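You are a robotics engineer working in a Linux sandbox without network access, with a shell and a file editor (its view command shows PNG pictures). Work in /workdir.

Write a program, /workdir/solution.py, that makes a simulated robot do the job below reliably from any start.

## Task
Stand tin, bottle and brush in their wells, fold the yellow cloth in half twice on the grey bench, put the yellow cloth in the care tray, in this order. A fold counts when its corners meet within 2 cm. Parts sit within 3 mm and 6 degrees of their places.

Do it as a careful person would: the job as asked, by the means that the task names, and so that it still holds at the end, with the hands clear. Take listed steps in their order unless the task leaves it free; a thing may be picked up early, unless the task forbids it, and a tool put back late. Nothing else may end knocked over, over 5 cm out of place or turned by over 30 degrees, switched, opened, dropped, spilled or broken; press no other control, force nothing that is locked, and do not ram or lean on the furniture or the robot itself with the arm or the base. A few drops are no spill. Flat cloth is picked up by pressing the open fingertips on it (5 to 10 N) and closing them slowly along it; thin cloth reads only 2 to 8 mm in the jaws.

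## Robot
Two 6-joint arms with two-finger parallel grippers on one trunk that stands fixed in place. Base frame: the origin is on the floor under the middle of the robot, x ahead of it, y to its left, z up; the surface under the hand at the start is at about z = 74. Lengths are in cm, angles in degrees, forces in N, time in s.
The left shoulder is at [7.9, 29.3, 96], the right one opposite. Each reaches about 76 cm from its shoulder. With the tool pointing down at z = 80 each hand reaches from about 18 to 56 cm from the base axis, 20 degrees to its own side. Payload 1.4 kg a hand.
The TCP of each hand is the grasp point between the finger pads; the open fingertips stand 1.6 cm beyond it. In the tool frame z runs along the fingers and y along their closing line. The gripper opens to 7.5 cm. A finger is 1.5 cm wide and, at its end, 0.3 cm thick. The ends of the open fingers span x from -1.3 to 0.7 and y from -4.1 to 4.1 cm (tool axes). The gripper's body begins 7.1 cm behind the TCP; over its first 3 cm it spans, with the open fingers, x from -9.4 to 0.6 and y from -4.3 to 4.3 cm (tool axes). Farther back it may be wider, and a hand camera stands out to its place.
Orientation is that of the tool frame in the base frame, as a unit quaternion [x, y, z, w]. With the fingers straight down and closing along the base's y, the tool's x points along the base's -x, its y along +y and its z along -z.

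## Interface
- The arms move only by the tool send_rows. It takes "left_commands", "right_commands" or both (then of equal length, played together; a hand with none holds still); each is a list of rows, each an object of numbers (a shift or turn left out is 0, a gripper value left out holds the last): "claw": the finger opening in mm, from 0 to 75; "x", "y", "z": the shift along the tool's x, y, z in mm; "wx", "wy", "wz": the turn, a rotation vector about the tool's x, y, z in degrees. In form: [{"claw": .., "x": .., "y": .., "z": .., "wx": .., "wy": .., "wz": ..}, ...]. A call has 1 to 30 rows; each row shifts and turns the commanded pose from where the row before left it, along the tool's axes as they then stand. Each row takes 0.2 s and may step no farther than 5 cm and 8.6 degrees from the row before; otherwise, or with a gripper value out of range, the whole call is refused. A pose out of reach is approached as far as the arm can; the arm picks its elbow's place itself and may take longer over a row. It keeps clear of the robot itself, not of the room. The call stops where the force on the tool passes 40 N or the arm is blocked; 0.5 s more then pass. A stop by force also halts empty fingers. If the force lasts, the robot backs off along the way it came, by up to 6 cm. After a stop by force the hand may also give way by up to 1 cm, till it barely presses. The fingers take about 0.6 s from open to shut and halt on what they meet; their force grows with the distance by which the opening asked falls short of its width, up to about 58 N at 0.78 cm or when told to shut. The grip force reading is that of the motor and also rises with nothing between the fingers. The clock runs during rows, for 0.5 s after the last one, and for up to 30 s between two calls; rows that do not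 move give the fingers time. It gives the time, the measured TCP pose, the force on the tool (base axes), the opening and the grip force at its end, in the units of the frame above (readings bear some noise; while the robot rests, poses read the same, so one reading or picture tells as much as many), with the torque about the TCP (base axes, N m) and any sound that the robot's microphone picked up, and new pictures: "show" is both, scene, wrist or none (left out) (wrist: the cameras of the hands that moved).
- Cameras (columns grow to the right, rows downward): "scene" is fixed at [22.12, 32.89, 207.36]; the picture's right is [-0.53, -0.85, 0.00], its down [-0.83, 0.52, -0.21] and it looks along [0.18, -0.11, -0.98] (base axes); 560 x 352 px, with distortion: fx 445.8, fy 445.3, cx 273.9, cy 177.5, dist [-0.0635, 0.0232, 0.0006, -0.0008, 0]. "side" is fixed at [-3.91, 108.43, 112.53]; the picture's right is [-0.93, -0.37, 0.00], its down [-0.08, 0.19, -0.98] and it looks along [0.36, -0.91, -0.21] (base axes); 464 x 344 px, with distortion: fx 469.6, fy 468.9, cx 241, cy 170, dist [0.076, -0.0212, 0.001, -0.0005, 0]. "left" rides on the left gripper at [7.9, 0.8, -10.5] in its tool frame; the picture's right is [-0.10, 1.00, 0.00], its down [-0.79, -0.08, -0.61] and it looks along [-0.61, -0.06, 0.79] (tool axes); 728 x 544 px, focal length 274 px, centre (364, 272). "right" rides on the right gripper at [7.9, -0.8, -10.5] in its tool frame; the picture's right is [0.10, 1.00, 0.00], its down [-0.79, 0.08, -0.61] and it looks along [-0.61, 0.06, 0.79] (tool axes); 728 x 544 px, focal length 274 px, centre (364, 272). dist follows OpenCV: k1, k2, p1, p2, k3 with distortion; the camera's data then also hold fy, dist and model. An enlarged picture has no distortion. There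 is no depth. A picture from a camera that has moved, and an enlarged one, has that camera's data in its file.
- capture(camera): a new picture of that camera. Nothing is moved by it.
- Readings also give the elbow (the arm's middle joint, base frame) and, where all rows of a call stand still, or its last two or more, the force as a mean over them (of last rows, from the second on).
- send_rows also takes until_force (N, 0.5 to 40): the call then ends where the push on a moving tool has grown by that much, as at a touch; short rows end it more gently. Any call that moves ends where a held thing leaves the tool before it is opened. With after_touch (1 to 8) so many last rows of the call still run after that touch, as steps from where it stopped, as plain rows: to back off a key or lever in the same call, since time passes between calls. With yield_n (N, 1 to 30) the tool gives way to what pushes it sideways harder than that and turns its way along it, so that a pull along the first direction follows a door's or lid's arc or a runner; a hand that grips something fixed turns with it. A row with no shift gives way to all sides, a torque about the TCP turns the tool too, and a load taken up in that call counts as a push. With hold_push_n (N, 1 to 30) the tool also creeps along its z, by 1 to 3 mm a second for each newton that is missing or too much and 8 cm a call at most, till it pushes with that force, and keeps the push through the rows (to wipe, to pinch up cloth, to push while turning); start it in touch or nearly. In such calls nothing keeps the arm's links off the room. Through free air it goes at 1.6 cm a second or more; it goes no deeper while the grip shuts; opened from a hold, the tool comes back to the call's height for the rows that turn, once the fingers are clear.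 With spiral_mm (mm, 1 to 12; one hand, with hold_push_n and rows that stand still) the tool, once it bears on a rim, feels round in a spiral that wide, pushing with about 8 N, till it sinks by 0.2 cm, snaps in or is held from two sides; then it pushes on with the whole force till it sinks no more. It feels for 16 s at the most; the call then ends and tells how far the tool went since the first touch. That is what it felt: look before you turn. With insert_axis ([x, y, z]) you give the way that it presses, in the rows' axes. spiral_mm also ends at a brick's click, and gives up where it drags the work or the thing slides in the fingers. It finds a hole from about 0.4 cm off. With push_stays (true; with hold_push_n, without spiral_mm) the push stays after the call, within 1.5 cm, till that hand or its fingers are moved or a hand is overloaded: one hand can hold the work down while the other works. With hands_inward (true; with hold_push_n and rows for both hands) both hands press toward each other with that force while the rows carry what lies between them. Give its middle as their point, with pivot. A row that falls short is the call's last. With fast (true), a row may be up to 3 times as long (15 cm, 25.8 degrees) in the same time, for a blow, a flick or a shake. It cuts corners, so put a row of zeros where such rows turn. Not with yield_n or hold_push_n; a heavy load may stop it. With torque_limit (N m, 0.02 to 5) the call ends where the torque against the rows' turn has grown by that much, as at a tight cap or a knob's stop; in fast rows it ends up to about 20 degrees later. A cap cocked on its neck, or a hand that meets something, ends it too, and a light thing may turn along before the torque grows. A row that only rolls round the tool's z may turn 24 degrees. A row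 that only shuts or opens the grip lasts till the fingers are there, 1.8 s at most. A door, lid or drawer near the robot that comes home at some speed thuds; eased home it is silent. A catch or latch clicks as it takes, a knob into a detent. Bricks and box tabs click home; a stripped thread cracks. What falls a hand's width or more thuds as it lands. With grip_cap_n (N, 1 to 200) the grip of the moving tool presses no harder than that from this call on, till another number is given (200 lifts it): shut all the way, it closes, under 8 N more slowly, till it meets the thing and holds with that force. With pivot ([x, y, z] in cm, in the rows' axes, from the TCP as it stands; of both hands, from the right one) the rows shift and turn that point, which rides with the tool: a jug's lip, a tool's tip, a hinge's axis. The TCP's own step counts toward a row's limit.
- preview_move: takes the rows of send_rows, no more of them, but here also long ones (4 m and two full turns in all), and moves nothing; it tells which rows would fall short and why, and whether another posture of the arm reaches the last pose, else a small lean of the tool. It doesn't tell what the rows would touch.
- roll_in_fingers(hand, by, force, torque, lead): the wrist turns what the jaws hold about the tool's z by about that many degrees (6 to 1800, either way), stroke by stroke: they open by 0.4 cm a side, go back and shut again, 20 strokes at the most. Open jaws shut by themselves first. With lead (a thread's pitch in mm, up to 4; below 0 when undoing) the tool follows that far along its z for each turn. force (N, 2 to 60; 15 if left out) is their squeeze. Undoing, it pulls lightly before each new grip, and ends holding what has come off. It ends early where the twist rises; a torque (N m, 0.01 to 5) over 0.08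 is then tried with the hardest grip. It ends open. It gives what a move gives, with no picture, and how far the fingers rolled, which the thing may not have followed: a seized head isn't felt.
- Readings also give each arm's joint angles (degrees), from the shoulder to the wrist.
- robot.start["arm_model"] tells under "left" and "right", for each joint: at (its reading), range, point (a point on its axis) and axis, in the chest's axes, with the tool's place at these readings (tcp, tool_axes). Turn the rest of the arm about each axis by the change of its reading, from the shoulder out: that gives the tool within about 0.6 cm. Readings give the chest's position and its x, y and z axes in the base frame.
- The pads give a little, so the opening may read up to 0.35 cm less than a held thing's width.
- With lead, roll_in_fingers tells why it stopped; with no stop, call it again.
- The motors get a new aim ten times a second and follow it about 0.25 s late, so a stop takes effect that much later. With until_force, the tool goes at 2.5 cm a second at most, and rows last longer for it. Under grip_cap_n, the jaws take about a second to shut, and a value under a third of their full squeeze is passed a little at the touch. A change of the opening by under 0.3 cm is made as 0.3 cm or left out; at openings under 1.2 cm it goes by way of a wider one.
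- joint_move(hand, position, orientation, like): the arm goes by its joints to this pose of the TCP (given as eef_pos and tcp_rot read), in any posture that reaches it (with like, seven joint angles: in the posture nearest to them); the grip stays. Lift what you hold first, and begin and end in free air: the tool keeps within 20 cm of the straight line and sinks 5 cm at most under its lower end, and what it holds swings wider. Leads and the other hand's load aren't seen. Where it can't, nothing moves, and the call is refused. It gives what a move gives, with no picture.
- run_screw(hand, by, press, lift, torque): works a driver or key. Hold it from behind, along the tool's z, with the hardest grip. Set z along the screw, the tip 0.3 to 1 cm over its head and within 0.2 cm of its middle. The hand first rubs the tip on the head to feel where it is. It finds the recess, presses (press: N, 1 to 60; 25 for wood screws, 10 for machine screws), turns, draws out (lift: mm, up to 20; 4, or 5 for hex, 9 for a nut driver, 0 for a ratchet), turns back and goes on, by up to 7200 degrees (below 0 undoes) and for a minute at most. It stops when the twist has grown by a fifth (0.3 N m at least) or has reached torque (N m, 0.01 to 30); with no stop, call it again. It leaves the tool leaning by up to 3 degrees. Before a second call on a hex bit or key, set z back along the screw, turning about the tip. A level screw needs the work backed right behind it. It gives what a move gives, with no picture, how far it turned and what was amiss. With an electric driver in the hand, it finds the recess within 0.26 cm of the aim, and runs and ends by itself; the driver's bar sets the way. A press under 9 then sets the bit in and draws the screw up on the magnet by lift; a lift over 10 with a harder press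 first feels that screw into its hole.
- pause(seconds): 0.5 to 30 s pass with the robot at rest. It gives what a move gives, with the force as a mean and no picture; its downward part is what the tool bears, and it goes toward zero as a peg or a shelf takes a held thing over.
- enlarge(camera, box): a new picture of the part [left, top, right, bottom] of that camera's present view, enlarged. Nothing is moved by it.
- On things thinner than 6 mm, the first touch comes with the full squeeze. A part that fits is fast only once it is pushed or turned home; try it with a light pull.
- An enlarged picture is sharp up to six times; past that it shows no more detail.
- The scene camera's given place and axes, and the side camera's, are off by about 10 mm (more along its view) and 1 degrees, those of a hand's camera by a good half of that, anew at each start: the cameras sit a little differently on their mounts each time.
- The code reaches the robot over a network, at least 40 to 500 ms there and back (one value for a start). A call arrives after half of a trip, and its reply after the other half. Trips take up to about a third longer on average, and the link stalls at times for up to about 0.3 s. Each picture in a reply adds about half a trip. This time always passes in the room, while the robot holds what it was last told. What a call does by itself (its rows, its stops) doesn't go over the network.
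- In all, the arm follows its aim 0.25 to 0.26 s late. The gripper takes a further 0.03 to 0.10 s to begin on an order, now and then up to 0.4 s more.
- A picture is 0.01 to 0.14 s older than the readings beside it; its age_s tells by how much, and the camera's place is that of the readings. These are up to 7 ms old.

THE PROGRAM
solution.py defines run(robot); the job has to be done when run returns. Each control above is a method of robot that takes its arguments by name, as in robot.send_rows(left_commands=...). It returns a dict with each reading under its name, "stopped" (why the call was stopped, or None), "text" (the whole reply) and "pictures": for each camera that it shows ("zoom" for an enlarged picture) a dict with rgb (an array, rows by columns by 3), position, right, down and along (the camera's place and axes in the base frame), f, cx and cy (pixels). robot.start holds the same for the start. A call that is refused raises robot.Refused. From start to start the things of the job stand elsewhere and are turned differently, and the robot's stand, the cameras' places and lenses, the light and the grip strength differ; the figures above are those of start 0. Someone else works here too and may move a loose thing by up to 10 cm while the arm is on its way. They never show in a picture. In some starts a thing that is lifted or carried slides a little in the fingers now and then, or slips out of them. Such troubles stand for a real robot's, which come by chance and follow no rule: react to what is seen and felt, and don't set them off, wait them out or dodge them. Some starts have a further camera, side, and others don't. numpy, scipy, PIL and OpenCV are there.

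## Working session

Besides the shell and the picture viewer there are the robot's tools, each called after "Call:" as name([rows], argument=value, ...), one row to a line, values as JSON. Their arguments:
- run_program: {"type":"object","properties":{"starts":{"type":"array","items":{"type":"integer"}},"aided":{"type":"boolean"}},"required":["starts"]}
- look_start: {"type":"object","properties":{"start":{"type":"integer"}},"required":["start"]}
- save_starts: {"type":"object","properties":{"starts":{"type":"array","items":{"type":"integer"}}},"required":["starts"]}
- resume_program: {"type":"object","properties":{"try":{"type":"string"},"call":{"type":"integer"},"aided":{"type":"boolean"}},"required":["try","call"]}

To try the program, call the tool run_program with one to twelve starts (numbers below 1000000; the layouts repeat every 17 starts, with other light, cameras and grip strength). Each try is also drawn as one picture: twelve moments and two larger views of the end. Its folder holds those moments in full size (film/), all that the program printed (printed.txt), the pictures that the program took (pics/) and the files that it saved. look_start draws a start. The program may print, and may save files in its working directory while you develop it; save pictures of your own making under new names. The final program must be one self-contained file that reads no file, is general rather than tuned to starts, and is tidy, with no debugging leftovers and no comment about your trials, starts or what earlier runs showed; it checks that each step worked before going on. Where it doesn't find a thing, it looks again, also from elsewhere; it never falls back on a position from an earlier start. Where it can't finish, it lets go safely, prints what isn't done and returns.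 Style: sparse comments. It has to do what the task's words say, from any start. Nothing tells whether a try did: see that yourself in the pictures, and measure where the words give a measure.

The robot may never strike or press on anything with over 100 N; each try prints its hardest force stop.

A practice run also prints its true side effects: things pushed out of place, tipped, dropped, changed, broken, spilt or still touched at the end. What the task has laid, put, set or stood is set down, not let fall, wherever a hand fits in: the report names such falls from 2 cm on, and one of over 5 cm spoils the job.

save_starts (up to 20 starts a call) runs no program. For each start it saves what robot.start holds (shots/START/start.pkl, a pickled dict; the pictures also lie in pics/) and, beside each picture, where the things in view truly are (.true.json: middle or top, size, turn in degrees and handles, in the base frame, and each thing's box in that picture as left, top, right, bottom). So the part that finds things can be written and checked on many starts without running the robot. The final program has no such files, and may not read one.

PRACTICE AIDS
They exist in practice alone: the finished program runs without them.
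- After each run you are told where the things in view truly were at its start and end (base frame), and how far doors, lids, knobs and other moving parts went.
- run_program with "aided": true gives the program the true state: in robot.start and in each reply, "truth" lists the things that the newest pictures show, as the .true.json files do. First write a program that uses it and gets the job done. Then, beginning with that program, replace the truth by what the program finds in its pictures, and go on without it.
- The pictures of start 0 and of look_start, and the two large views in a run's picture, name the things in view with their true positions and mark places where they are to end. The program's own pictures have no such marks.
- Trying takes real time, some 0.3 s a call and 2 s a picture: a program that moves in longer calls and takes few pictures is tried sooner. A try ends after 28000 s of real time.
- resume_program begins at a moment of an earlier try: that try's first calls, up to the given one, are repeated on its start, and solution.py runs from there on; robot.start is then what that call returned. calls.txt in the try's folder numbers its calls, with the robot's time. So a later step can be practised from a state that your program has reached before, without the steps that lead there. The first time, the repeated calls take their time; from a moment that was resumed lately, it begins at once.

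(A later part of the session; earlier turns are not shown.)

View /workdir/t.png

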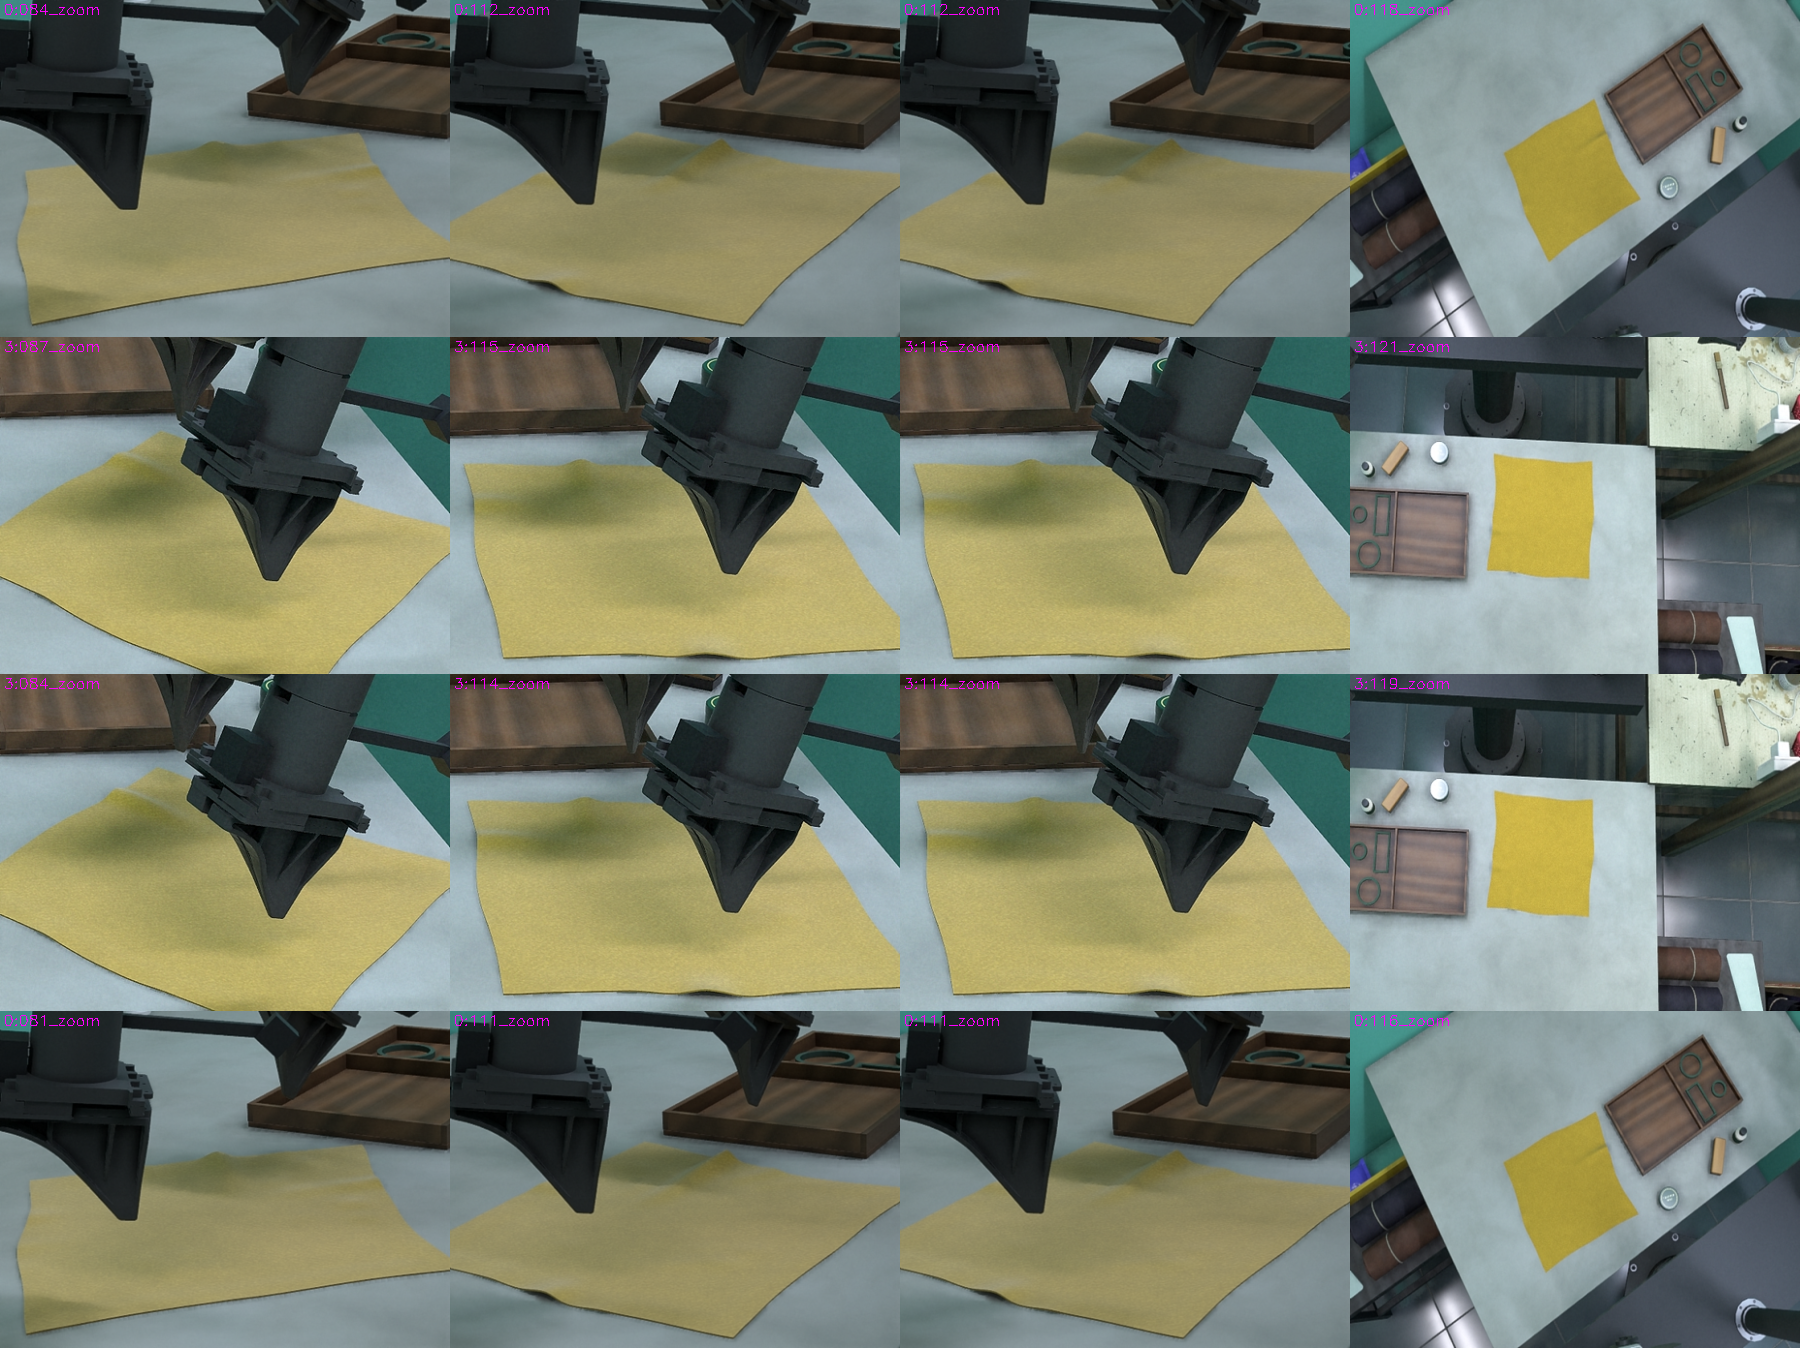

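```bash
cd /workdir; wc -l src/*.py; cat src/i_folding.py
```

```text
  103 src/a_geometry.py
  161 src/b_pictures.py
   73 src/c_tray.py
  205 src/d_arm.py
  207 src/e_rig.py
  120 src/f_parts.py
  265 src/g_handling.py
   87 src/h_cloth.py
  418 src/i_folding.py
   56 src/j_job.py
 1695 total
# ---------------------------------------------------------------- handling the cloth

AHEAD, LEFT = np.eye(3)[:2]
CLOTH_HELD = 0.09


class Press:
    """Hands that bear on the bench with a steady force."""

    def __init__(self, rig, poses, force):
        self.rig, self.poses, self.force = rig, dict(poses), force
        rig.move({arm: [shifted(pose, 1.3 * UP)] for arm, pose in poses.items()})
        rig.settle(list(poses), 0.15, 0.5, 3)
        rig.move({arm: [shifted(pose, 0.2 * UP)] for arm, pose in poses.items()}, step=0.5, rest=2)
        self.aims = {arm: arm.aim for arm in poses}
        for _ in range(7):
            if all(abs(force - arm.force[2]) < 1.3 for arm in poses):
                break
            self.adjust(0.0)
            rig.play({arm: [aim] * 3 for arm, aim in self.aims.items()})

    def adjust(self, gain):
        """Corrects the force, and takes out a share of what the fingertips trail behind."""
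        for arm, pose in self.poses.items():
            down = np.clip((self.force - arm.force[2]) / 14, -0.3, 0.35)
            # A leaning hand would skid forward as it is pressed down.
            back = -1.6 * down * (arm.force[2] > 2.0) * pose[:3, 2]
            aside = (back + gain * (tip_of(pose) - tip_of(arm.pose))) * [1, 1, 0]
            self.aims[arm] = shifted(self.aims[arm], aside - down * UP)

    def glide(self, shifts, shares, openings=None):
        aims = {arm: [shifted(self.aims[arm], share * shift) for share in shares] for arm, shift in shifts.items()}
        for arm, shift in shifts.items():
            self.aims[arm], self.poses[arm] = aims[arm][-1], shifted(self.poses[arm], shares[-1] * shift)
        self.rig.play(aims, None if openings is None else dict.fromkeys(aims, openings))

    def follow(self, paths):
        aims = {}
        for arm, path in paths.items():
            lead = self.aims[arm] @ inverse(arm.as_read(self.poses[arm]))
            aims[arm] = [lead @ arm.as_read(pose) for pose in path + path[-1:]]
            self.aims[arm], self.poses[arm] = aims[arm][-1], path[-1]
        self.rig.play(aims)

    def anchor(self):
        self.poses = {arm: tip_pose(tip_of(arm.pose), pose[:3, :3]) for arm, pose in self.poses.items()}

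    def shut(self, inward, lead=0.0):
        """Closes the fingers slowly: the inner ones stay, and the outer ones sweep in, led against their friction."""
        self.anchor()
        self.aims = {arm: shifted(self.aims[arm], lead * way) for arm, way in inward.items()}
        openings = np.arange(max(arm.opening for arm in inward) - 0.35, 1.25, -0.35)
        for first in range(0, len(openings), 5):
            part = list(openings[first:first + 5])
            self.adjust(0.7)
            self.glide({arm: 0.175 * (way - abs(self.poses[arm][2, 1]) * UP) for arm, way in inward.items()},
                       range(1, len(part) + 1), openings=part)
        self.adjust(0.7)
        self.rig.play({arm: [aim] * 4 for arm, aim in self.aims.items()}, dict.fromkeys(inward, [0]), grip_cap_n=200)

    def rise(self, height):
        self.anchor()
        for arm, pose in self.poses.items():
            arm.goal = arm.as_read(pose)
        self.rig.move({arm: [shifted(pose, height * UP)] for arm, pose in self.poses.items()}, step=0.8)


def hover(rig, poses, height, opening):
    """Brings empty hands above these poses."""
    for arm, pose in poses.items():
        change = change_of(arm.pose[:3, 3], pose @ inverse(arm.pose))
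        if norm(change[3:5]) > 12 or norm(change[:3]) > 50:
            if tip_of(arm.pose)[2] < BENCH + 7:
                rig.move({arm: [raised(arm, arm.pose, 9)]})
            rig.jump(arm, raised(arm, pose, max(height, 14)))
    rig.move({arm: [raised(arm, pose, height)] for arm, pose in poses.items()}, opening=opening)


def look_at(rig, arm, points, yaw=0.0, lowest=14):
    """Looks down on these points from as close by as shows them all."""
    middle, ahead = on_bench(np.mean(points, 0)), np.r_[heading(yaw), 0]
    inward = unit(on_bench(arm.foot) - middle)
    for height, lean, short, back in itertools.product(range(lowest, 30, 3), range(0, 31, 10), (0, 4, 8, 12), range(0, 21, 2)):
        pose = tip_pose(middle + height * UP - back * ahead + short * inward, pointing(yaw, lean))
        right, down, along = apply(inverse(pose @ arm.camera_on_tool), points).T
        if (np.abs(right) < 1.25 * along).all() and (np.abs(down + 0.35 * along) < 0.6 * along).all() and arm.reaches(pose):
            hover(rig, {arm: pose}, height, 0)
            return rig.look(arm)
    raise Unfinished("the %s hand cannot look at the cloth" % arm.name)


def see_sheet(rig, arm, middle, length, width, within=3.0, ahead=0.0):
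    """Finds the cloth near a place from above, as a sheet of about this size."""
    for spare in (3, 5, 9):
        corners = np.mgrid[-1:2:2, -1:2:2, 0:1].reshape(3, -1).T * [width / 2 + spare, length / 2 + spare, 0]
        for outline in cloth_patches(look_at(rig, arm, apply(flat(*middle[:2], ahead), corners), ahead), 0.4)[:1]:
            sheet = Sheet(outline, ahead)
            if sheet.measures(length, width, within):
                return sheet
            middle = sheet.middle
    raise Unfinished("the cloth was not seen lying as it should")


def find_edge(rig, guess, outward, doubt, yaw):
    """A point on the bench's edge near a guess, seen by the left hand from afar and then from close by."""
    along = np.cross(UP, outward)
    for turned, height in ((0, 14), (15, 20), (-15, 17)):
        edge = bench_edge(look_at(rig, rig.left, [guess - doubt * outward, guess + doubt * outward], yaw + turned, height),
                          guess - 14 * along, guess + 14 * along, doubt)
        if edge:
            point = edge[0]
            close = bench_edge(look_at(rig, rig.left, [np.maximum(point, (26, 0, 0))], yaw, 5), point - 10 * along, point + 10 * along, 3.5)
            return (close or edge)[0]
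    raise Unfinished("the bench's edge was not found")


def find_cloth(rig, ahead=0.0):
    """The open cloth, from the scene camera or else from the left hand."""
    for arm in rig.arms:
        park(rig, arm)
    for attempt in range(3):
        if attempt < 2:
            view = rig.overview(on_bench([48, 22]), 42 + 15 * attempt)
        else:
            view = look_at(rig, rig.left, [on_bench([20, 22]), on_bench([70, 22])])
        for outline in cloth_patches(view):
            sheet = Sheet(outline, ahead)
            if sheet.length > 20 and sheet.measures(sheet.width, sheet.length, 6):
                return sheet
    raise Unfinished("the cloth was not found lying open")


def pressing_path(arm, points, angles):
    """Poses with the fingertips at these points, turned by these angles, that lean least to be in reach."""
    yaw = arm.toward(points.mean(0)) - angles.mean()
    for lean, turned in itertools.product(range(10, 41, 5), (0, -15, 15)):
        poses = [tip_pose(point, pointing(yaw + turned + angle, lean)) for point, angle in zip(points, angles)]
        if all(arm.reaches(pose, 0.6) for pose in (poses[0], poses[len(poses) // 2], poses[-1])):
            return poses
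    return None


def steer_cloth(rig, sheet, middle, angle):
    """Turns the open cloth and slides it toward this middle, between two fingertips that keep it taut."""
    shares = np.linspace(0, 1, 4 * int(max(abs(angle) / 11, norm(middle - sheet.middle) / 3) + 1) + 1)
    # While the cloth lies askew, its corners need more room.
    askew = np.abs(np.sin(2 * np.radians(bearing(sheet.far) + shares * angle)))
    middles = middle + askew[:, None] * np.array([1.5, 3.5, 0])
    middles += (sheet.middle - middles[0]) * (1 - shares[:, None]) ** 1.5
    for radius, apart, spoke in itertools.product((13, 10), (180, 160, 140), (70, 60, 80, 50, 90, 40, 100)):
        paths = {}
        for arm, first in zip(rig.arms, (spoke + 90 - apart / 2, spoke + 90 + apart / 2)):
            spokes = np.c_[heading(first + (shares - 0.5) * angle).T, 0 * shares]
            paths[arm] = pressing_path(arm, middles + (radius + TAUT * shares[:, None]) * spokes, shares * angle)
        if all(paths.values()):
            break
    else:
        raise Unfinished("the cloth lies out of reach")
    poses = {arm: path[0] for arm, path in paths.items()}
    hover(rig, poses, 3, 0)
    press = Press(rig, poses, PUSH)
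    for first in range(1, len(shares) + 1, 4):
        press.adjust(0.5)
        press.follow({arm: (path[first:first + 4] + path[-1:] * 3)[:4] for arm, path in paths.items()})
    press.rise(6)


TAUT, PUSH = 0.5, 4


def square_cloth(rig, middle, angle):
    """Turns the open cloth by about this angle, so that it lies square to the robot around this middle."""
    for attempt in range(6):
        sheet = find_cloth(rig, -angle)
        angle = -bearing(sheet.far)
        if abs(angle) < 5 + attempt and norm(sheet.middle - middle) < 3 + attempt / 2:
            break
        step = angle / np.ceil(abs(angle) / STEP + 0.01)
        steer_cloth(rig, sheet, middle, step)
        angle -= step
    return sheet


STEP = 56


def scoop_pose(arm, edge, inward, yaw, depth, thickness, leans):
    """One fingertip on the bench just outside an edge of the cloth, and the other this deep on the cloth."""
    middle = on_bench(edge, thickness / 2) + (depth - 0.7) / 2 * inward
    tilt = turn(np.degrees(thickness / (depth + 0.7)) * np.cross(inward, UP))
    for margin, lean in itertools.product((1.0, 0.4), leans):
        pose = tip_pose(middle, tilt @ pointing(yaw, lean))
        if all(arm.reaches(shifted(pose, ahead * inward + height * UP), margin) for ahead in (0, 2) for height in (-0.5, 4)):
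            return pose
    raise Unfinished("the cloth is out of the %s arm's reach" % arm.name)


def let_cloth_go(rig, inward, opening=4.0):
    """Opens the outer fingers, which lays the held edge out flat, and lifts the hands."""
    openings = [1.3] + list(np.arange(1.8, opening + 0.1, 0.5))
    widths = openings + openings[-1:] * 3
    rig.play({arm: [shifted(arm.aim, -width / 2 * way) for width in widths] for arm, way in inward.items()},
             dict.fromkeys(inward, openings))
    paths = {}
    for arm, way in inward.items():
        pose = shifted(arm.as_true(arm.goal, arm.errors), -opening / 2 * way)
        arm.goal, paths[arm] = arm.as_read(pose), [raised(arm, shifted(pose, -1.5 * way), 8)]
    rig.move(paths, step=1.0)


# ---------------------------------------------------------------- the first fold

CORNER_INSET, CORNER_DEPTH, HEM, ASIDE, STRETCH = 2.3, 3.7, {"left": 3.6, "right": 3.4}, 0.0, 0.3
EXTRA, LOW = 0.0, 3.0


def take_corners(rig, corners):
    """Pinches up the cloth's near corners with hands that face each other. Returns their poses, or None."""
    def scoops():
        across = unit(corners[rig.left] - corners[rig.right])
        inward = np.cross(across, UP)
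        return inward, {arm: scoop_pose(arm, corner - arm.side * CORNER_INSET * across, inward, bearing(-arm.side * across),
                                        CORNER_DEPTH, 0.12, (10, 15, 20, 25, 30, 35, 5, 0)) for arm, corner in corners.items()}

    inward, poses = scoops()
    hover(rig, poses, 5, CORNER_DEPTH + 0.7)
    for arm in rig.arms:
        outward = unit(arm.side * np.cross(UP, inward) - inward)
        corners[arm] = cloth_corner(rig.look(arm), corners[arm], outward, 5)
        if corners[arm] is None:
            return None
    inward, poses = scoops()
    press = Press(rig, poses, 7)
    press.shut(dict.fromkeys(rig.arms, inward))
    press.rise(4)
    if min(arm.opening for arm in rig.arms) > CLOTH_HELD:
        return press.poses
    rig.move({arm: [shifted(pose, 1.2 * UP)] for arm, pose in press.poses.items()})
    let_cloth_go(rig, dict.fromkeys(rig.arms, inward))
    return None


def lay_in_two(rig, poses, place, size):
    """Lets the cloth hang, lays its lower half from this place on, and brings the held half back over it."""
    line = tip_of(poses[rig.left]) - tip_of(poses[rig.right])
    span, drop = norm(line[:2]), size - 3.0
    rotations = {arm: turn([0, 0, 90 - bearing(line)]) @ pose[:3, :3] for arm, pose in poses.items()}

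    def follow(points, way, path, **options):
        rig.move({arm: [carried(arm, rotations[arm], points[arm] + out * way + height * UP) for out, height in path]
                  for arm in rig.arms}, **options)

    points = {arm: place + arm.side * span / 2 * LEFT for arm in rig.arms}
    rig.move({arm: [raised(arm, shifted(pose, 5 * AHEAD), 15)] for arm, pose in poses.items()}, step=1.5, rest=0)
    follow(points, AHEAD, [(6, 26), (0, drop + 2.5)], step=1.5, rest=6)
    follow(points, AHEAD, [(2, drop - 0.2), (6.5, drop - 3), (17.5 + EXTRA, drop - 13.5 - EXTRA)], step=1.2, rest=0)
    corners = {arm: place + arm.side * size / 2 * LEFT for arm in rig.arms}
    way, seen = AHEAD, set()
    for stop, radius in (((10 + EXTRA, 10.5 - EXTRA / 2), 7), ((5, 6.8), 3)):
        follow(points, way, [stop], step=1.0)
        for arm in rig.arms:
            corner = cloth_corner(rig.look(arm), corners[arm], unit(arm.side * LEFT - AHEAD), radius if arm in seen else 7)
            if corner is not None:
                corners[arm] = corner
                seen.add(arm)
        across, middle = unit(corners[rig.left] - corners[rig.right]), sum(corners.values()) / 2
        way = np.cross(across, UP)
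        points = {arm: middle + (arm.side * (span + STRETCH) / 2 + ASIDE) * across + HEM[arm.name] * way for arm in rig.arms}
    if len(seen) < 2 or min(arm.opening for arm in rig.arms) < CLOTH_HELD:
        follow(points, AHEAD, [(15, 11), (drop - 5, 4), (drop - 2.5, 1.8)], step=1.2)
        let_cloth_go(rig, dict.fromkeys(rig.arms, -AHEAD))
        return None
    follow(points, way, [(2.5, max(4.3, LOW + 1.7)), (0.5, LOW + 0.6), (0, LOW)], step=1.0)
    rig.settle(rig.arms, 0.15, 1.0, 2)
    let_cloth_go(rig, dict.fromkeys(rig.arms, way))
    return middle + size / 4 * way


def fold_once(rig, place):
    """Folds the open cloth so that its edges meet at this place. Returns the strip."""
    for attempt in range(4):
        sheet = square_cloth(rig, place + 15 * AHEAD, 0 if attempt else 90)
        size = max(sheet.length, sheet.width)
        poses = take_corners(rig, dict(zip(rig.arms, sheet.corners)))
        middle = None if poses is None else lay_in_two(rig, poses, place, size)
        if middle is not None:
            park(rig, rig.right)
            return see_sheet(rig, rig.left, middle, size, size / 2)
    raise Unfinished("the cloth could not be folded once")


# ---------------------------------------------------------------- the second fold

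END_INSET, END_DEPTH, END_HEM, END_ASIDE, WIPE = 3.0, 3.6, 1.2, 0.4, 0.9


def take_edge(rig, arm, corner, along, inward, inset, depth, thickness, force, facing=1):
    """Pinches up all layers of an edge, this far along it from a corner. Returns whether they are held."""
    def scoop():
        return scoop_pose(arm, corner + inset * along, inward, bearing(facing * along), depth, thickness, range(0, 41, 5))

    hover(rig, {arm: scoop()}, 4, depth + 0.7)
    rig.settle([arm], 0.2, 0.7, 2)
    view = rig.look(arm)
    seen = cloth_corner(view, corner, -unit(inward + along), 3, 0.3)
    corner = corner if seen is None else seen
    point = corner + inset * along
    side = fit_side(cloth_outline(view, 0.3), point - 4 * along, point + 4 * along, 2)
    if side:
        corner = corner + crossing(side, (point, inward)) - point
    elif seen is None:
        return False
    press = Press(rig, {arm: scoop()}, force)
    press.shut({arm: inward}, LEAD)
    press.rise(3)
    if arm.opening < CLOTH_HELD:
        let_cloth_go(rig, {arm: inward})
        return False
    return True


def lay_in_four(rig, strip):
    """Brings the held end of the strip over on to its other end, and smooths it out."""
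    arm, corner, way = rig.left, strip.corners[1], strip.right

    def follow(path, **options):
        end = corner + (END_INSET + END_ASIDE) * strip.far - (END_DEPTH + END_HEM) * way
        rig.move({arm: [carried(arm, pointing(bearing(strip.far)), end + out * way + height * UP) for out, height in path]}, **options)

    follow([(-19, 7), (-13.5, 9.5), (-9, 9.5), (-5, 7)], step=1.2)
    seen = cloth_corner(rig.look(arm), corner, unit(way - strip.far), 3, 0.3)
    corner = corner if seen is None else seen
    follow([(-1.5, 4), (0, 2.5)], step=1.0)
    rig.settle([arm], 0.15, 1.0, 2)
    rig.grip([arm], [1.3, 2, 3, 4, 4, 4])
    follow([(0, WIPE), (8, WIPE), (9, 7)], step=0.8)


def fold_again(rig, strip):
    """Folds the strip from left to right. Returns the stack."""
    for attempt in range(4):
        if take_edge(rig, rig.left, strip.corners[0], strip.far, strip.right, END_INSET, END_DEPTH, 0.35, 12):
            lay_in_four(rig, strip)
            return see_sheet(rig, rig.left, strip.middle + strip.length / 4 * strip.right, strip.width, strip.width, ahead=bearing(strip.far))
        strip = see_sheet(rig, rig.left, strip.middle, strip.length, strip.width)
    raise Unfinished("the strip's end could not be picked up")


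# ---------------------------------------------------------------- laying the cloth in the tray

CREASE_DEPTH, TOW_HEIGHT = 3.4, 4.5
THICK, LEAD = 0.2, 1.0


PINCH, TIP_DEPTH, CURVE, TIP_FORCE = "tip", 4.5, 10, 11


def take_tip(rig, arm, stack):
    """Pinches up the corner of the stack in which its creases meet. Returns whether it is held."""
    corner, inward = stack.corners[2], -unit(stack.right + stack.far)

    def scoop():
        return scoop_pose(arm, corner, inward, bearing(inward) - 90, TIP_DEPTH, THICK, range(0, 41, 5))

    hover(rig, {arm: scoop()}, 4, TIP_DEPTH + 0.7)
    rig.settle([arm], 0.2, 0.7, 2)
    corner = cloth_corner(rig.look(arm), corner, -inward, 3.5, 0.3)
    if corner is None:
        return False
    press = Press(rig, {arm: scoop()}, TIP_FORCE)
    press.shut({arm: inward}, 0.7 * LEAD)
    press.rise(2.5)
    if arm.opening < CLOTH_HELD:
        let_cloth_go(rig, {arm: inward})
        return False
    return True


def lay_in_tray(rig, stack):
    """Tows the stack by its folded corner over the tray's rim, and lays it down in the bay."""
    arm = rig.right
    park(rig, rig.left)
    for attempt in range(3):
        stack = see_sheet(rig, arm, stack.middle, stack.length, stack.width, ahead=bearing(stack.far))
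        if (take_tip(rig, arm, stack) if PINCH == "tip" else
                take_edge(rig, arm, stack.corners[2], -stack.far, -stack.right, 3.0, CREASE_DEPTH, THICK, 12, -1)):
            break
    else:
        raise Unfinished("the folded cloth could not be picked up")
    change = flat(*apply(rig.tray, np.r_[CLOTH_BAY, 0])[:2], bearing(rig.tray[:3, 0])) @ inverse(flat(*stack.middle[:2], bearing(stack.far)))
    start, rotation = on_bench(tip_of(arm.pose)), change[:3, :3] @ pointing(bearing(arm.pose[:3, 1]) - 90, 10)
    way = unit(rig.tray[:3, 0] - rig.tray[:3, 1])
    end = apply(change, start) + 0.5 * way + TRAY_FLOOR * UP
    last = turn([0, 0, CURVE]) @ way
    rig.move({arm: [raised(arm, shifted(arm.pose, 0.5 * way), 4.5)]}, step=1.0, rest=0)
    path = [(13, TOW_HEIGHT), (4, 4.2), (1.5, 3.2), (0, 1.8)]
    if TOW_HEIGHT > 14:
        rig.move({arm: [carried(arm, rotation, start - back * way + height * UP) for back, height in ((3, 11), (12, 20), (13, 24))]}, step=1.2, rest=0)
        path, last = [(17, 24), (17, 19), (15.5, 16), (8, 10)] + path[1:], way
    rig.move({arm: [carried(arm, rotation, end - back * last + height * UP) for back, height in path]}, step=1.2)
    rig.settle([arm], 0.2, 1.0, 2)
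    rig.grip([arm], [1.5, 2.5, 3, 3])
    rig.move({arm: [raised(arm, shifted(arm.pose, 0.5 * way), 14)]}, step=1.2)


def is_in_tray(rig):
    middle = apply(rig.tray, np.r_[CLOTH_BAY, 0])
    view = look_at(rig, rig.right, apply(flat(*middle[:2]), np.mgrid[-11:12:22, -11:12:22, 0:1].reshape(3, -1).T))
    tray = tray_in(rig, view)
    outline = apply(inverse(rig.tray if tray is None else tray), cloth_outline(view, 1.2))
    return len(outline) > 100 and (np.abs(outline[:, :2] - CLOTH_BAY) < 11).all()


def folding_corner(rig):
    """The near right corner of the free part of the bench, between the robot and the tray."""
    near = find_edge(rig, on_bench([27, 22]), -AHEAD, 12, -70)[0]
    rim = apply(rig.tray, rectangle(TRAY_HALF, 2)[0] @ np.eye(3)[:2])[:, 1].max()
    return on_bench([max(near + 5, 30), max(rim + 4, -3)])
```

```bash
cd /workdir; cat src/j_job.py dev/r0.py dev/r1.py dev/w1.py dev/k2.py dev/k3.py dev/build.sh dev/ksum.sh
```

```text
# ---------------------------------------------------------------- the job

STEPS = ["stand the tin in its well", "stand the bottle in its well", "stand the brush in its well",
         "fold the cloth once", "fold the cloth a second time", "put the cloth in the tray"]


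def work(rig):
    """Does the steps in their order, and yields after each."""
    locate_tray(rig)
    park(rig, rig.left)
    survey(rig, rig.right)
    parts = make_parts()
    for part in parts:
        stand_in_well(rig, part, parts)
        yield
    go_above(rig, rig.right, rig.right.pose)
    park(rig, rig.right)
    survey(rig, rig.left)
    corner = folding_corner(rig)
    strip = fold_once(rig, corner + 15 * LEFT)
    yield
    stack = fold_again(rig, strip)
    yield
    lay_in_tray(rig, stack)
    if not is_in_tray(rig):
        raise Unfinished("the cloth does not lie within the tray")
    yield


def withdraw(rig):
    """Sets down whatever a hand still holds, and takes the hands clear."""
    for arm in rig.arms:
        if arm.squeezing and arm.opening > CLOTH_HELD:
            point = on_bench(tip_of(arm.pose))
            point[1] = min(point[1], 30)
            height = tip_of(arm.pose)[2] - BENCH
            rig.move({arm: [carried(arm, arm.pose[:3, :3], point + z * UP) for z in (height, 1.2)]}, step=0.5, until_force=8)
            rig.grip([arm], [arm.opening + 1.5] * 4)
        if tip_of(arm.pose)[2] < BENCH + SAFE_HEIGHT:
            rig.move({arm: [raised(arm, arm.pose, SAFE_HEIGHT + 2)]}, step=1.2)
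        park(rig, arm)


def run(robot):
    rig, done = Rig(robot), 0
    try:
        for _ in work(rig):
            done += 1
    except (Unfinished, robot.Refused) as reason:
        print("Not done: %s (%s)." % (", ".join(STEPS[done:]), reason))
    else:
        print("All steps are done.")
    try:
        withdraw(rig)
    except (Unfinished, robot.Refused) as reason:
        print("The hands could not be taken clear (%s)." % reason)
# resumed experiments: common part
def resumed(robot):
    rig, extra = load_state(robot); RIG.append(rig)
    strip = Sheet.__new__(Sheet); strip.__dict__.update(extra.get('strip') or extra.get('stack'))
    return rig, strip, extra.get('place')
def pairs(tag, shot=None):
    C = TC(shot); LOG(tag, 'L', r1(C[0] - C[3]), 'R', r1(C[1] - C[2]), 'RB-LB', r1(C[2] - C[3]), mx(C)); return C
INSET, DEPTH, YAW, ROLL, LEAN, HEMM = 6.0, 3.6, 20, 30, 0, 0.2
def pat(rig, arm, point, yaw, force, stroke=None, opening=0):
    P = carried(arm, pointing(yaw), point + 0.25 * UP); hover(rig, {arm: P}, 3, opening)
    press = Press(rig, {arm: P}, force)
    if stroke is not None: press.glide({arm: stroke}, np.linspace(0, 1, 6)[1:].tolist() + [1, 1])
    press.rise(5)
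def snap(rig, arm, tag):
    C = TC(); zoom(rig, 'side', C[0] * [1, 1, 0] + [2, -3, 76], 8); pairs(tag)
@guarded
def run(robot):
    rig, strip, place = resumed(robot); arm = rig.left; way = strip.right; held, free = strip.corners[:2]
    snap(rig, arm, 'START')
    pat(rig, arm, held + 2.3 * strip.far + 2.0 * way, 0, 10); snap(rig, arm, 'PATTED')
    pat(rig, arm, free + 2.3 * strip.far - 2.0 * way, 0, 10); pairs('PATTED2', 'side')
    assert take_edge(rig, arm, held, strip.far, way, INSET, DEPTH, 0.35, 12)
    def pose(out, h, k):
        R = turn(k * ROLL * np.cross(UP, way)) @ pointing(bearing(strip.far) - k * YAW, k * LEAN)
        return carried(arm, R, free + (INSET - 0.3) * strip.far + (out - 15.15) * way + h * UP)
    last = 15.15 - DEPTH - HEMM
    rig.move({arm: [pose(o, h, k) for o, h, k in [(-10.5, 6.5, 0.5), (-6.5, 11, 1), (0, 13, 1), (4, 12, 1)]]}, step=1.2); LOG('MID', stack(way, 'side'))
    rig.move({arm: [pose(8, 7.5, 1), pose(last - 1.5, 4, 0.5), pose(last, 2.5, 0)]}, step=1.0)
    rig.settle([arm], 0.15, 1.0, 2)
    rig.grip([arm], [1.3, 2, 3, 4, 4, 4]); LOG('OPENED', stack(way, 'side'))
    rig.move({arm: [pose(last + o, h, 0) for o, h in [(0, 1.1), (7, 1.1), (8, 8)]]}, step=0.8)
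    LOG('LAY_IN_FOUR', stack(way, 'side')); peek(rig, arm)
    pat(rig, arm, free + 2.0 * strip.far - 2.0 * way + 0.4 * UP, 0, 10); LOG('PAT4', stack(way, 'side')); peek(rig, arm)
NAMES = dict(tin='green wax tin', bottle='leather cream bottle', brush='wooden polishing brush')
SHOTS = []; RIG = []
def true_part(rig, p):
    t = rig.robot.truth[NAMES[p.name]]; c = apply(TW(rig), t['centre'])
    return flat(c[0], c[1], t['yaw'] + 90 + bearing(TW(rig)[:3, 0]), c[2] - p.height / 2), t.get('tilt')
def true_tray(rig):
    t = rig.robot.truth['care tray']; return TW(rig) @ flat(*t['top'][:2], t['yaw'] + 90) @ flat(0, -7.2, 0, 0)
_look = Rig.look
def _look2(rig, arm):
    view = _look(rig, arm); T = TW(rig)
    SHOTS.append(dict(n=rig.robot.n, tag=arm.name, cam=view.pose, tool=arm.pose, read=arm.read, opening=arm.opening, tray=rig.tray, TW=T, truth=dict(rig.robot.truth)))
    _pk.dump(SHOTS, open('shots.pkl', 'wb')); return view
Rig.look = _look2
def traced(name, show=lambda *a: ''):
    f = globals()[name]
    def g(*a, **k):
        r = f(*a, **k); LOG(name.upper(), show(r, *a)); return r
    globals()[name] = g
def _err(rig, p, pose):
    g, tilt = true_part(rig, p); return None if pose is None else (pose[:3, 3] - g[:3, 3]).round(2)
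def _well(r, rig, view, p, pose, parts):
    g, tilt = true_part(rig, p); tr = (inverse(true_tray(rig) @ p.seat) @ g)[:3, 3]
    if r is None: return '%s MISSING tray true %s tilt %s' % (p.name, tr, tilt)
    m = inverse(r @ p.seat) @ pose; return '%s seen %s tilt %.1f true %s tilt %s err %s seated %s' % (p.name, m[:3, 3], np.degrees(np.arccos(m[2, 2])), tr, tilt, m[:3, 3] - tr, is_seated(p, pose, r))
traced('tray_behind', _well)
_sh = Part.seen_held
def _sh2(p, view, tool, held):
    r = _sh(p, view, tool, held)
    if r is None: LOG('HELD MISSING', p.name)
    elif norm((r - held)[:3, 3]) > 0.5: LOG('SLID', p.name, (r - held)[:3, 3])
    return r
Part.seen_held = _sh2
traced('put_back', lambda r, rig, p, *a: p.name)
traced('spot', lambda r, rig, v, p, *a: '%s %s' % (p.name, _err(rig, p, r)))
traced('pick_up', lambda r, rig, p, *a: '%s %s w %.2f' % (p.name, None if r is None else _err(rig, p, rig.right.pose @ r), rig.right.opening))
traced('carry', lambda r, rig, p, *a: '%s %s' % (p.name, r))
traced('lower_into_well', lambda r, rig, p, *a: '%s %s' % (p.name, r[1]))
KEYS = [(28.5, 45.5), (37, 31), (38.0, 37.8), (37, 33), (37.5, 35.1), (38, 27), (34, 36), (37, 25), (33, 30), (34.3, 29.8), (38, 41), (40, 28), (24.7, 28.8), (33, 44), (32, 34), (34, 38), (42, 27)]
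def layout(robot):
    c = np.array([t for t in robot.start['truth'] if t['name'] == 'yellow cloth'][0]['own_corners'][0][:2])
    return int(np.argmin(np.linalg.norm(np.array(KEYS) - c, axis=1)))
RIG = []
def r1(a): return np.round(np.asarray(a, float), 1).ravel().tolist()
def TC(shot=None):
    rig = RIG[0]; C = true_corners(rig)
    if shot: zoom(rig, shot if shot in rig.robot.start['pictures'] else 'scene', C.mean(0) * [1, 1, 0] + [0, 0, max(C[:, 2].mean(), 77)], 18); C = true_corners(rig)
    if not hasattr(rig, 'o'): rig.o = np.argsort([(bearing(c - C.mean(0)) - 90) % 360 for c in C])
    return C[rig.o]
def rel(C, ref, way): return r1(np.array([(C - ref) @ way, (C - ref) @ np.cross(UP, way), C[..., 2] - BENCH]).T)
def wrapf(name, after=None, before=None):
    f = globals()[name]
    def g(*a, **k):
        b = before(*a) if before else None
        r = f(*a, **k)
        try:
            if after: LOG(name.upper(), after(r, b, *a))
        except Exception as e: LOG('wrapper', name, repr(e))
        return r
    globals()[name] = g
def mx(C): return 'max %.1f' % max(norm(a - b) for a in C for b in C)
def _cc(r, b, view, guess, *a):
    if r is None: return 'None'
    C = TC(); RIG[0].B = C[[3, 2]]; d = np.linalg.norm((C - r)[:, :2], axis=1); return [(int(i), r1((r - C[i])[:2]), r1(C[i, 2] - BENCH)) for i in np.argsort(d)[:2] if d[i] < 3]
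wrapf('cloth_corner', _cc)
wrapf('find_edge', lambda r, b, rig, g, o, *a: r1((r - rig.tray[:3, 3] - [-24.5, 73.5, 0]) @ o))
wrapf('find_cloth', lambda r, b, rig, *a: (r1((r.middle - TC().mean(0))[:2]), r1([r.length, r.width, bearing(r.far)])))
wrapf('take_corners', lambda r, b, rig, c: (r is not None, rig.left.opening, rig.right.opening, [rel(C, tip_of(a.pose), AHEAD) for a, C in zip(rig.arms, TC('side'))]))
def g1(C): return r1(C[0] - C[3]), r1(C[1] - C[2])
wrapf('lay_in_two', lambda r, b, rig, *a: (r is not None, g1(TC('side'))))
def sdir(C): return 'dir %.0f' % bearing(C[1] + C[2] - C[0] - C[3])
def peek(rig, arm):
    if PEEK: rig.robot.enlarge(camera=arm.name, box=[224, 90, 504, 300])
PEEK = True
HAND = 1
def order(): return ([0, 3], [1, 2]) if HAND > 0 else ([1, 2], [0, 3])
def stack(way, shot=None):
    C = TC(shot); h, f = order(); M = np.array([way, HAND * np.cross(UP, way), UP])
    return 'hT', r1(M @ (C[h[0]] - C[f[1]])), 'hB', r1(M @ (C[h[1]] - C[f[1]])), 'fT', r1(M @ (C[f[0]] - C[f[1]])), mx(C)
def _take(r, b, rig, arm, corner, along, inward, *a):
    peek(rig, arm); C = TC()
    if arm is rig.right: return r, arm.opening, stack(-LEFT)
    return r, arm.opening, 'from tip', r1((C[order()[0]] - tip_of(arm.pose)) @ np.array([inward, along, UP]).T)
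wrapf('take_edge', _take)

def _four(r, b, rig, strip):
    rig.way = strip.right; peek(rig, rig.left); return stack(-LEFT, 'side'), 'moved', r1((TC()[2] - b)[:2])
wrapf('lay_in_four', _four, lambda *a: TC()[2])
def _sheet(r, b, rig, arm, middle, length, width, *a):
    if length < 25: return r1([r.length, r.width])
    C = TC(); right = unit((C[2] - C[3]) * [1, 1, 0]); far = np.cross(UP, right); u, w = (r.outline - C[3]) @ right, (r.outline - C[3]) @ far
    LOG('STRIP far', r1([np.median(w[(abs(u - a) < 1) & (w > 8)]) for a in (4, 15, 26)]), 'near', r1([np.median(w[(abs(u - a) < 1) & (w < 8)]) for a in (8, 15, 22)]), 'Bdrag', r1((C[[3, 2]] - rig.B)[:, 0]))
wrapf('see_sheet', _sheet)
wrapf('is_in_tray', lambda r, b, rig: (bool(r), stack(getattr(rig, 'final', -LEFT)), 'at', r1(apply(inverse(rig.tray), TC().mean(0)))))
_locate = locate_tray
def locate_tray(rig):
    _locate(rig); RIG.append(rig); TW(rig); TC(); rig.k = layout(rig.robot); rig.tray0 = true_tray(rig)
    if 'VARY' in globals(): v = VARY(rig.k); globals().update(v); LOG('V', *['%s=%s' % i for i in v.items()])
def part_report(rig):
    out = []
    for p in make_parts():
        g, tilt = true_part(rig, p); m = inverse(true_tray(rig) @ p.seat) @ g
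        out.append((p.name, r1(m[:3, 3]), tilt) + (() if p.round else (round(wrap(bearing(m[:3, 0]), 180)),)))
    return out, 'tray', r1((true_tray(rig) - rig.tray0)[:2, 3])
_run = run
def print(*a): LOG('PRINT', *a)
@guarded
def run(robot):
    robot = Spy(robot); _run(robot)
    rig = RIG[0]; zoom(rig, 'scene', rig.tray[:3, 3], 28); LOG('END', part_report(rig), stack(-LEFT))
_sc = steer_cloth
def steer_cloth(rig, sheet, middle, angle):
    a0 = bearing(np.subtract(*TC()[:2])); _sc(rig, sheet, middle, angle); C = TC('side')
    LOG('TURNED', round(angle), 'got', round(wrap(bearing(C[0] - C[1]) - a0)), r1([norm(C[k] - C[k - 1]) for k in range(4)]), r1((C.mean(0) - middle)[:2]))
_sq = square_cloth
def square_cloth(rig, *a):
    r = _sq(rig, *a); del rig.o; TC(); return r
_fa = fold_again
def fold_again(rig, strip):
    save_state(rig, 'strip', strip=strip.__dict__); st = _fa(rig, strip); save_state(rig, 'four', stack=st.__dict__); return st
def _tip(r, b, rig, arm, *a):
    peek(rig, arm); return r, arm.opening, stack(-LEFT)
wrapf('take_tip', _tip)
_gr = Rig.grip
def _grip(rig, arms, openings, **o):
    if openings == [1.5, 2.5, 3, 3]: LOG('TOWED', stack(-LEFT, 'side')); peek(rig, rig.right)
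    r = _gr(rig, arms, openings, **o)
    if openings == [1.3, 2, 3, 4, 4, 4]: LOG('OPENED', stack(-LEFT, 'side'))
    return r
Rig.grip = _grip
def VARY(k):
    i = [0, 1, 2, 3, 4, 5, 6, 7, 9, 12, 14, 16].index(k)
    return dict(END_INSET=(3.0, 4.5)[i % 2], END_DEPTH=(3.6, 4.2)[i // 2 % 2], WIPE=(0.9, 1.4, 0.6)[i // 4], THICK=(0.5, 0.3, 0.5)[i % 3], PINCH='side' if i % 3 == 2 else 'tip')
#!/bin/bash
# usage: build.sh [extra dev file]
cd /workdir; cat src/*.py > solution.py
for f in "$@"; do cat $f >> solution.py; done
#!/bin/bash
for d in $(ls -d runs/$1_start* | sort -t t -k3 -n); do echo "== ${d#*start} $(grep '^V ' $d/dbg.txt | sed 's/END_//g')"; grep -E "^(${2:-LAY_IN_TWO|OPENED|LAY_IN_FOUR|TAKE_TIP|IS_IN}|UNF|PRINT Not.*[a-z]\)\.)|Error" $d/dbg.txt | sed -E 's/[][(),{}:]//g; s/ True//; s/LAY_IN_//; s/IS_IN_//; s/TAKE_//' | tr -d "'" | cut -c1-150; done
```

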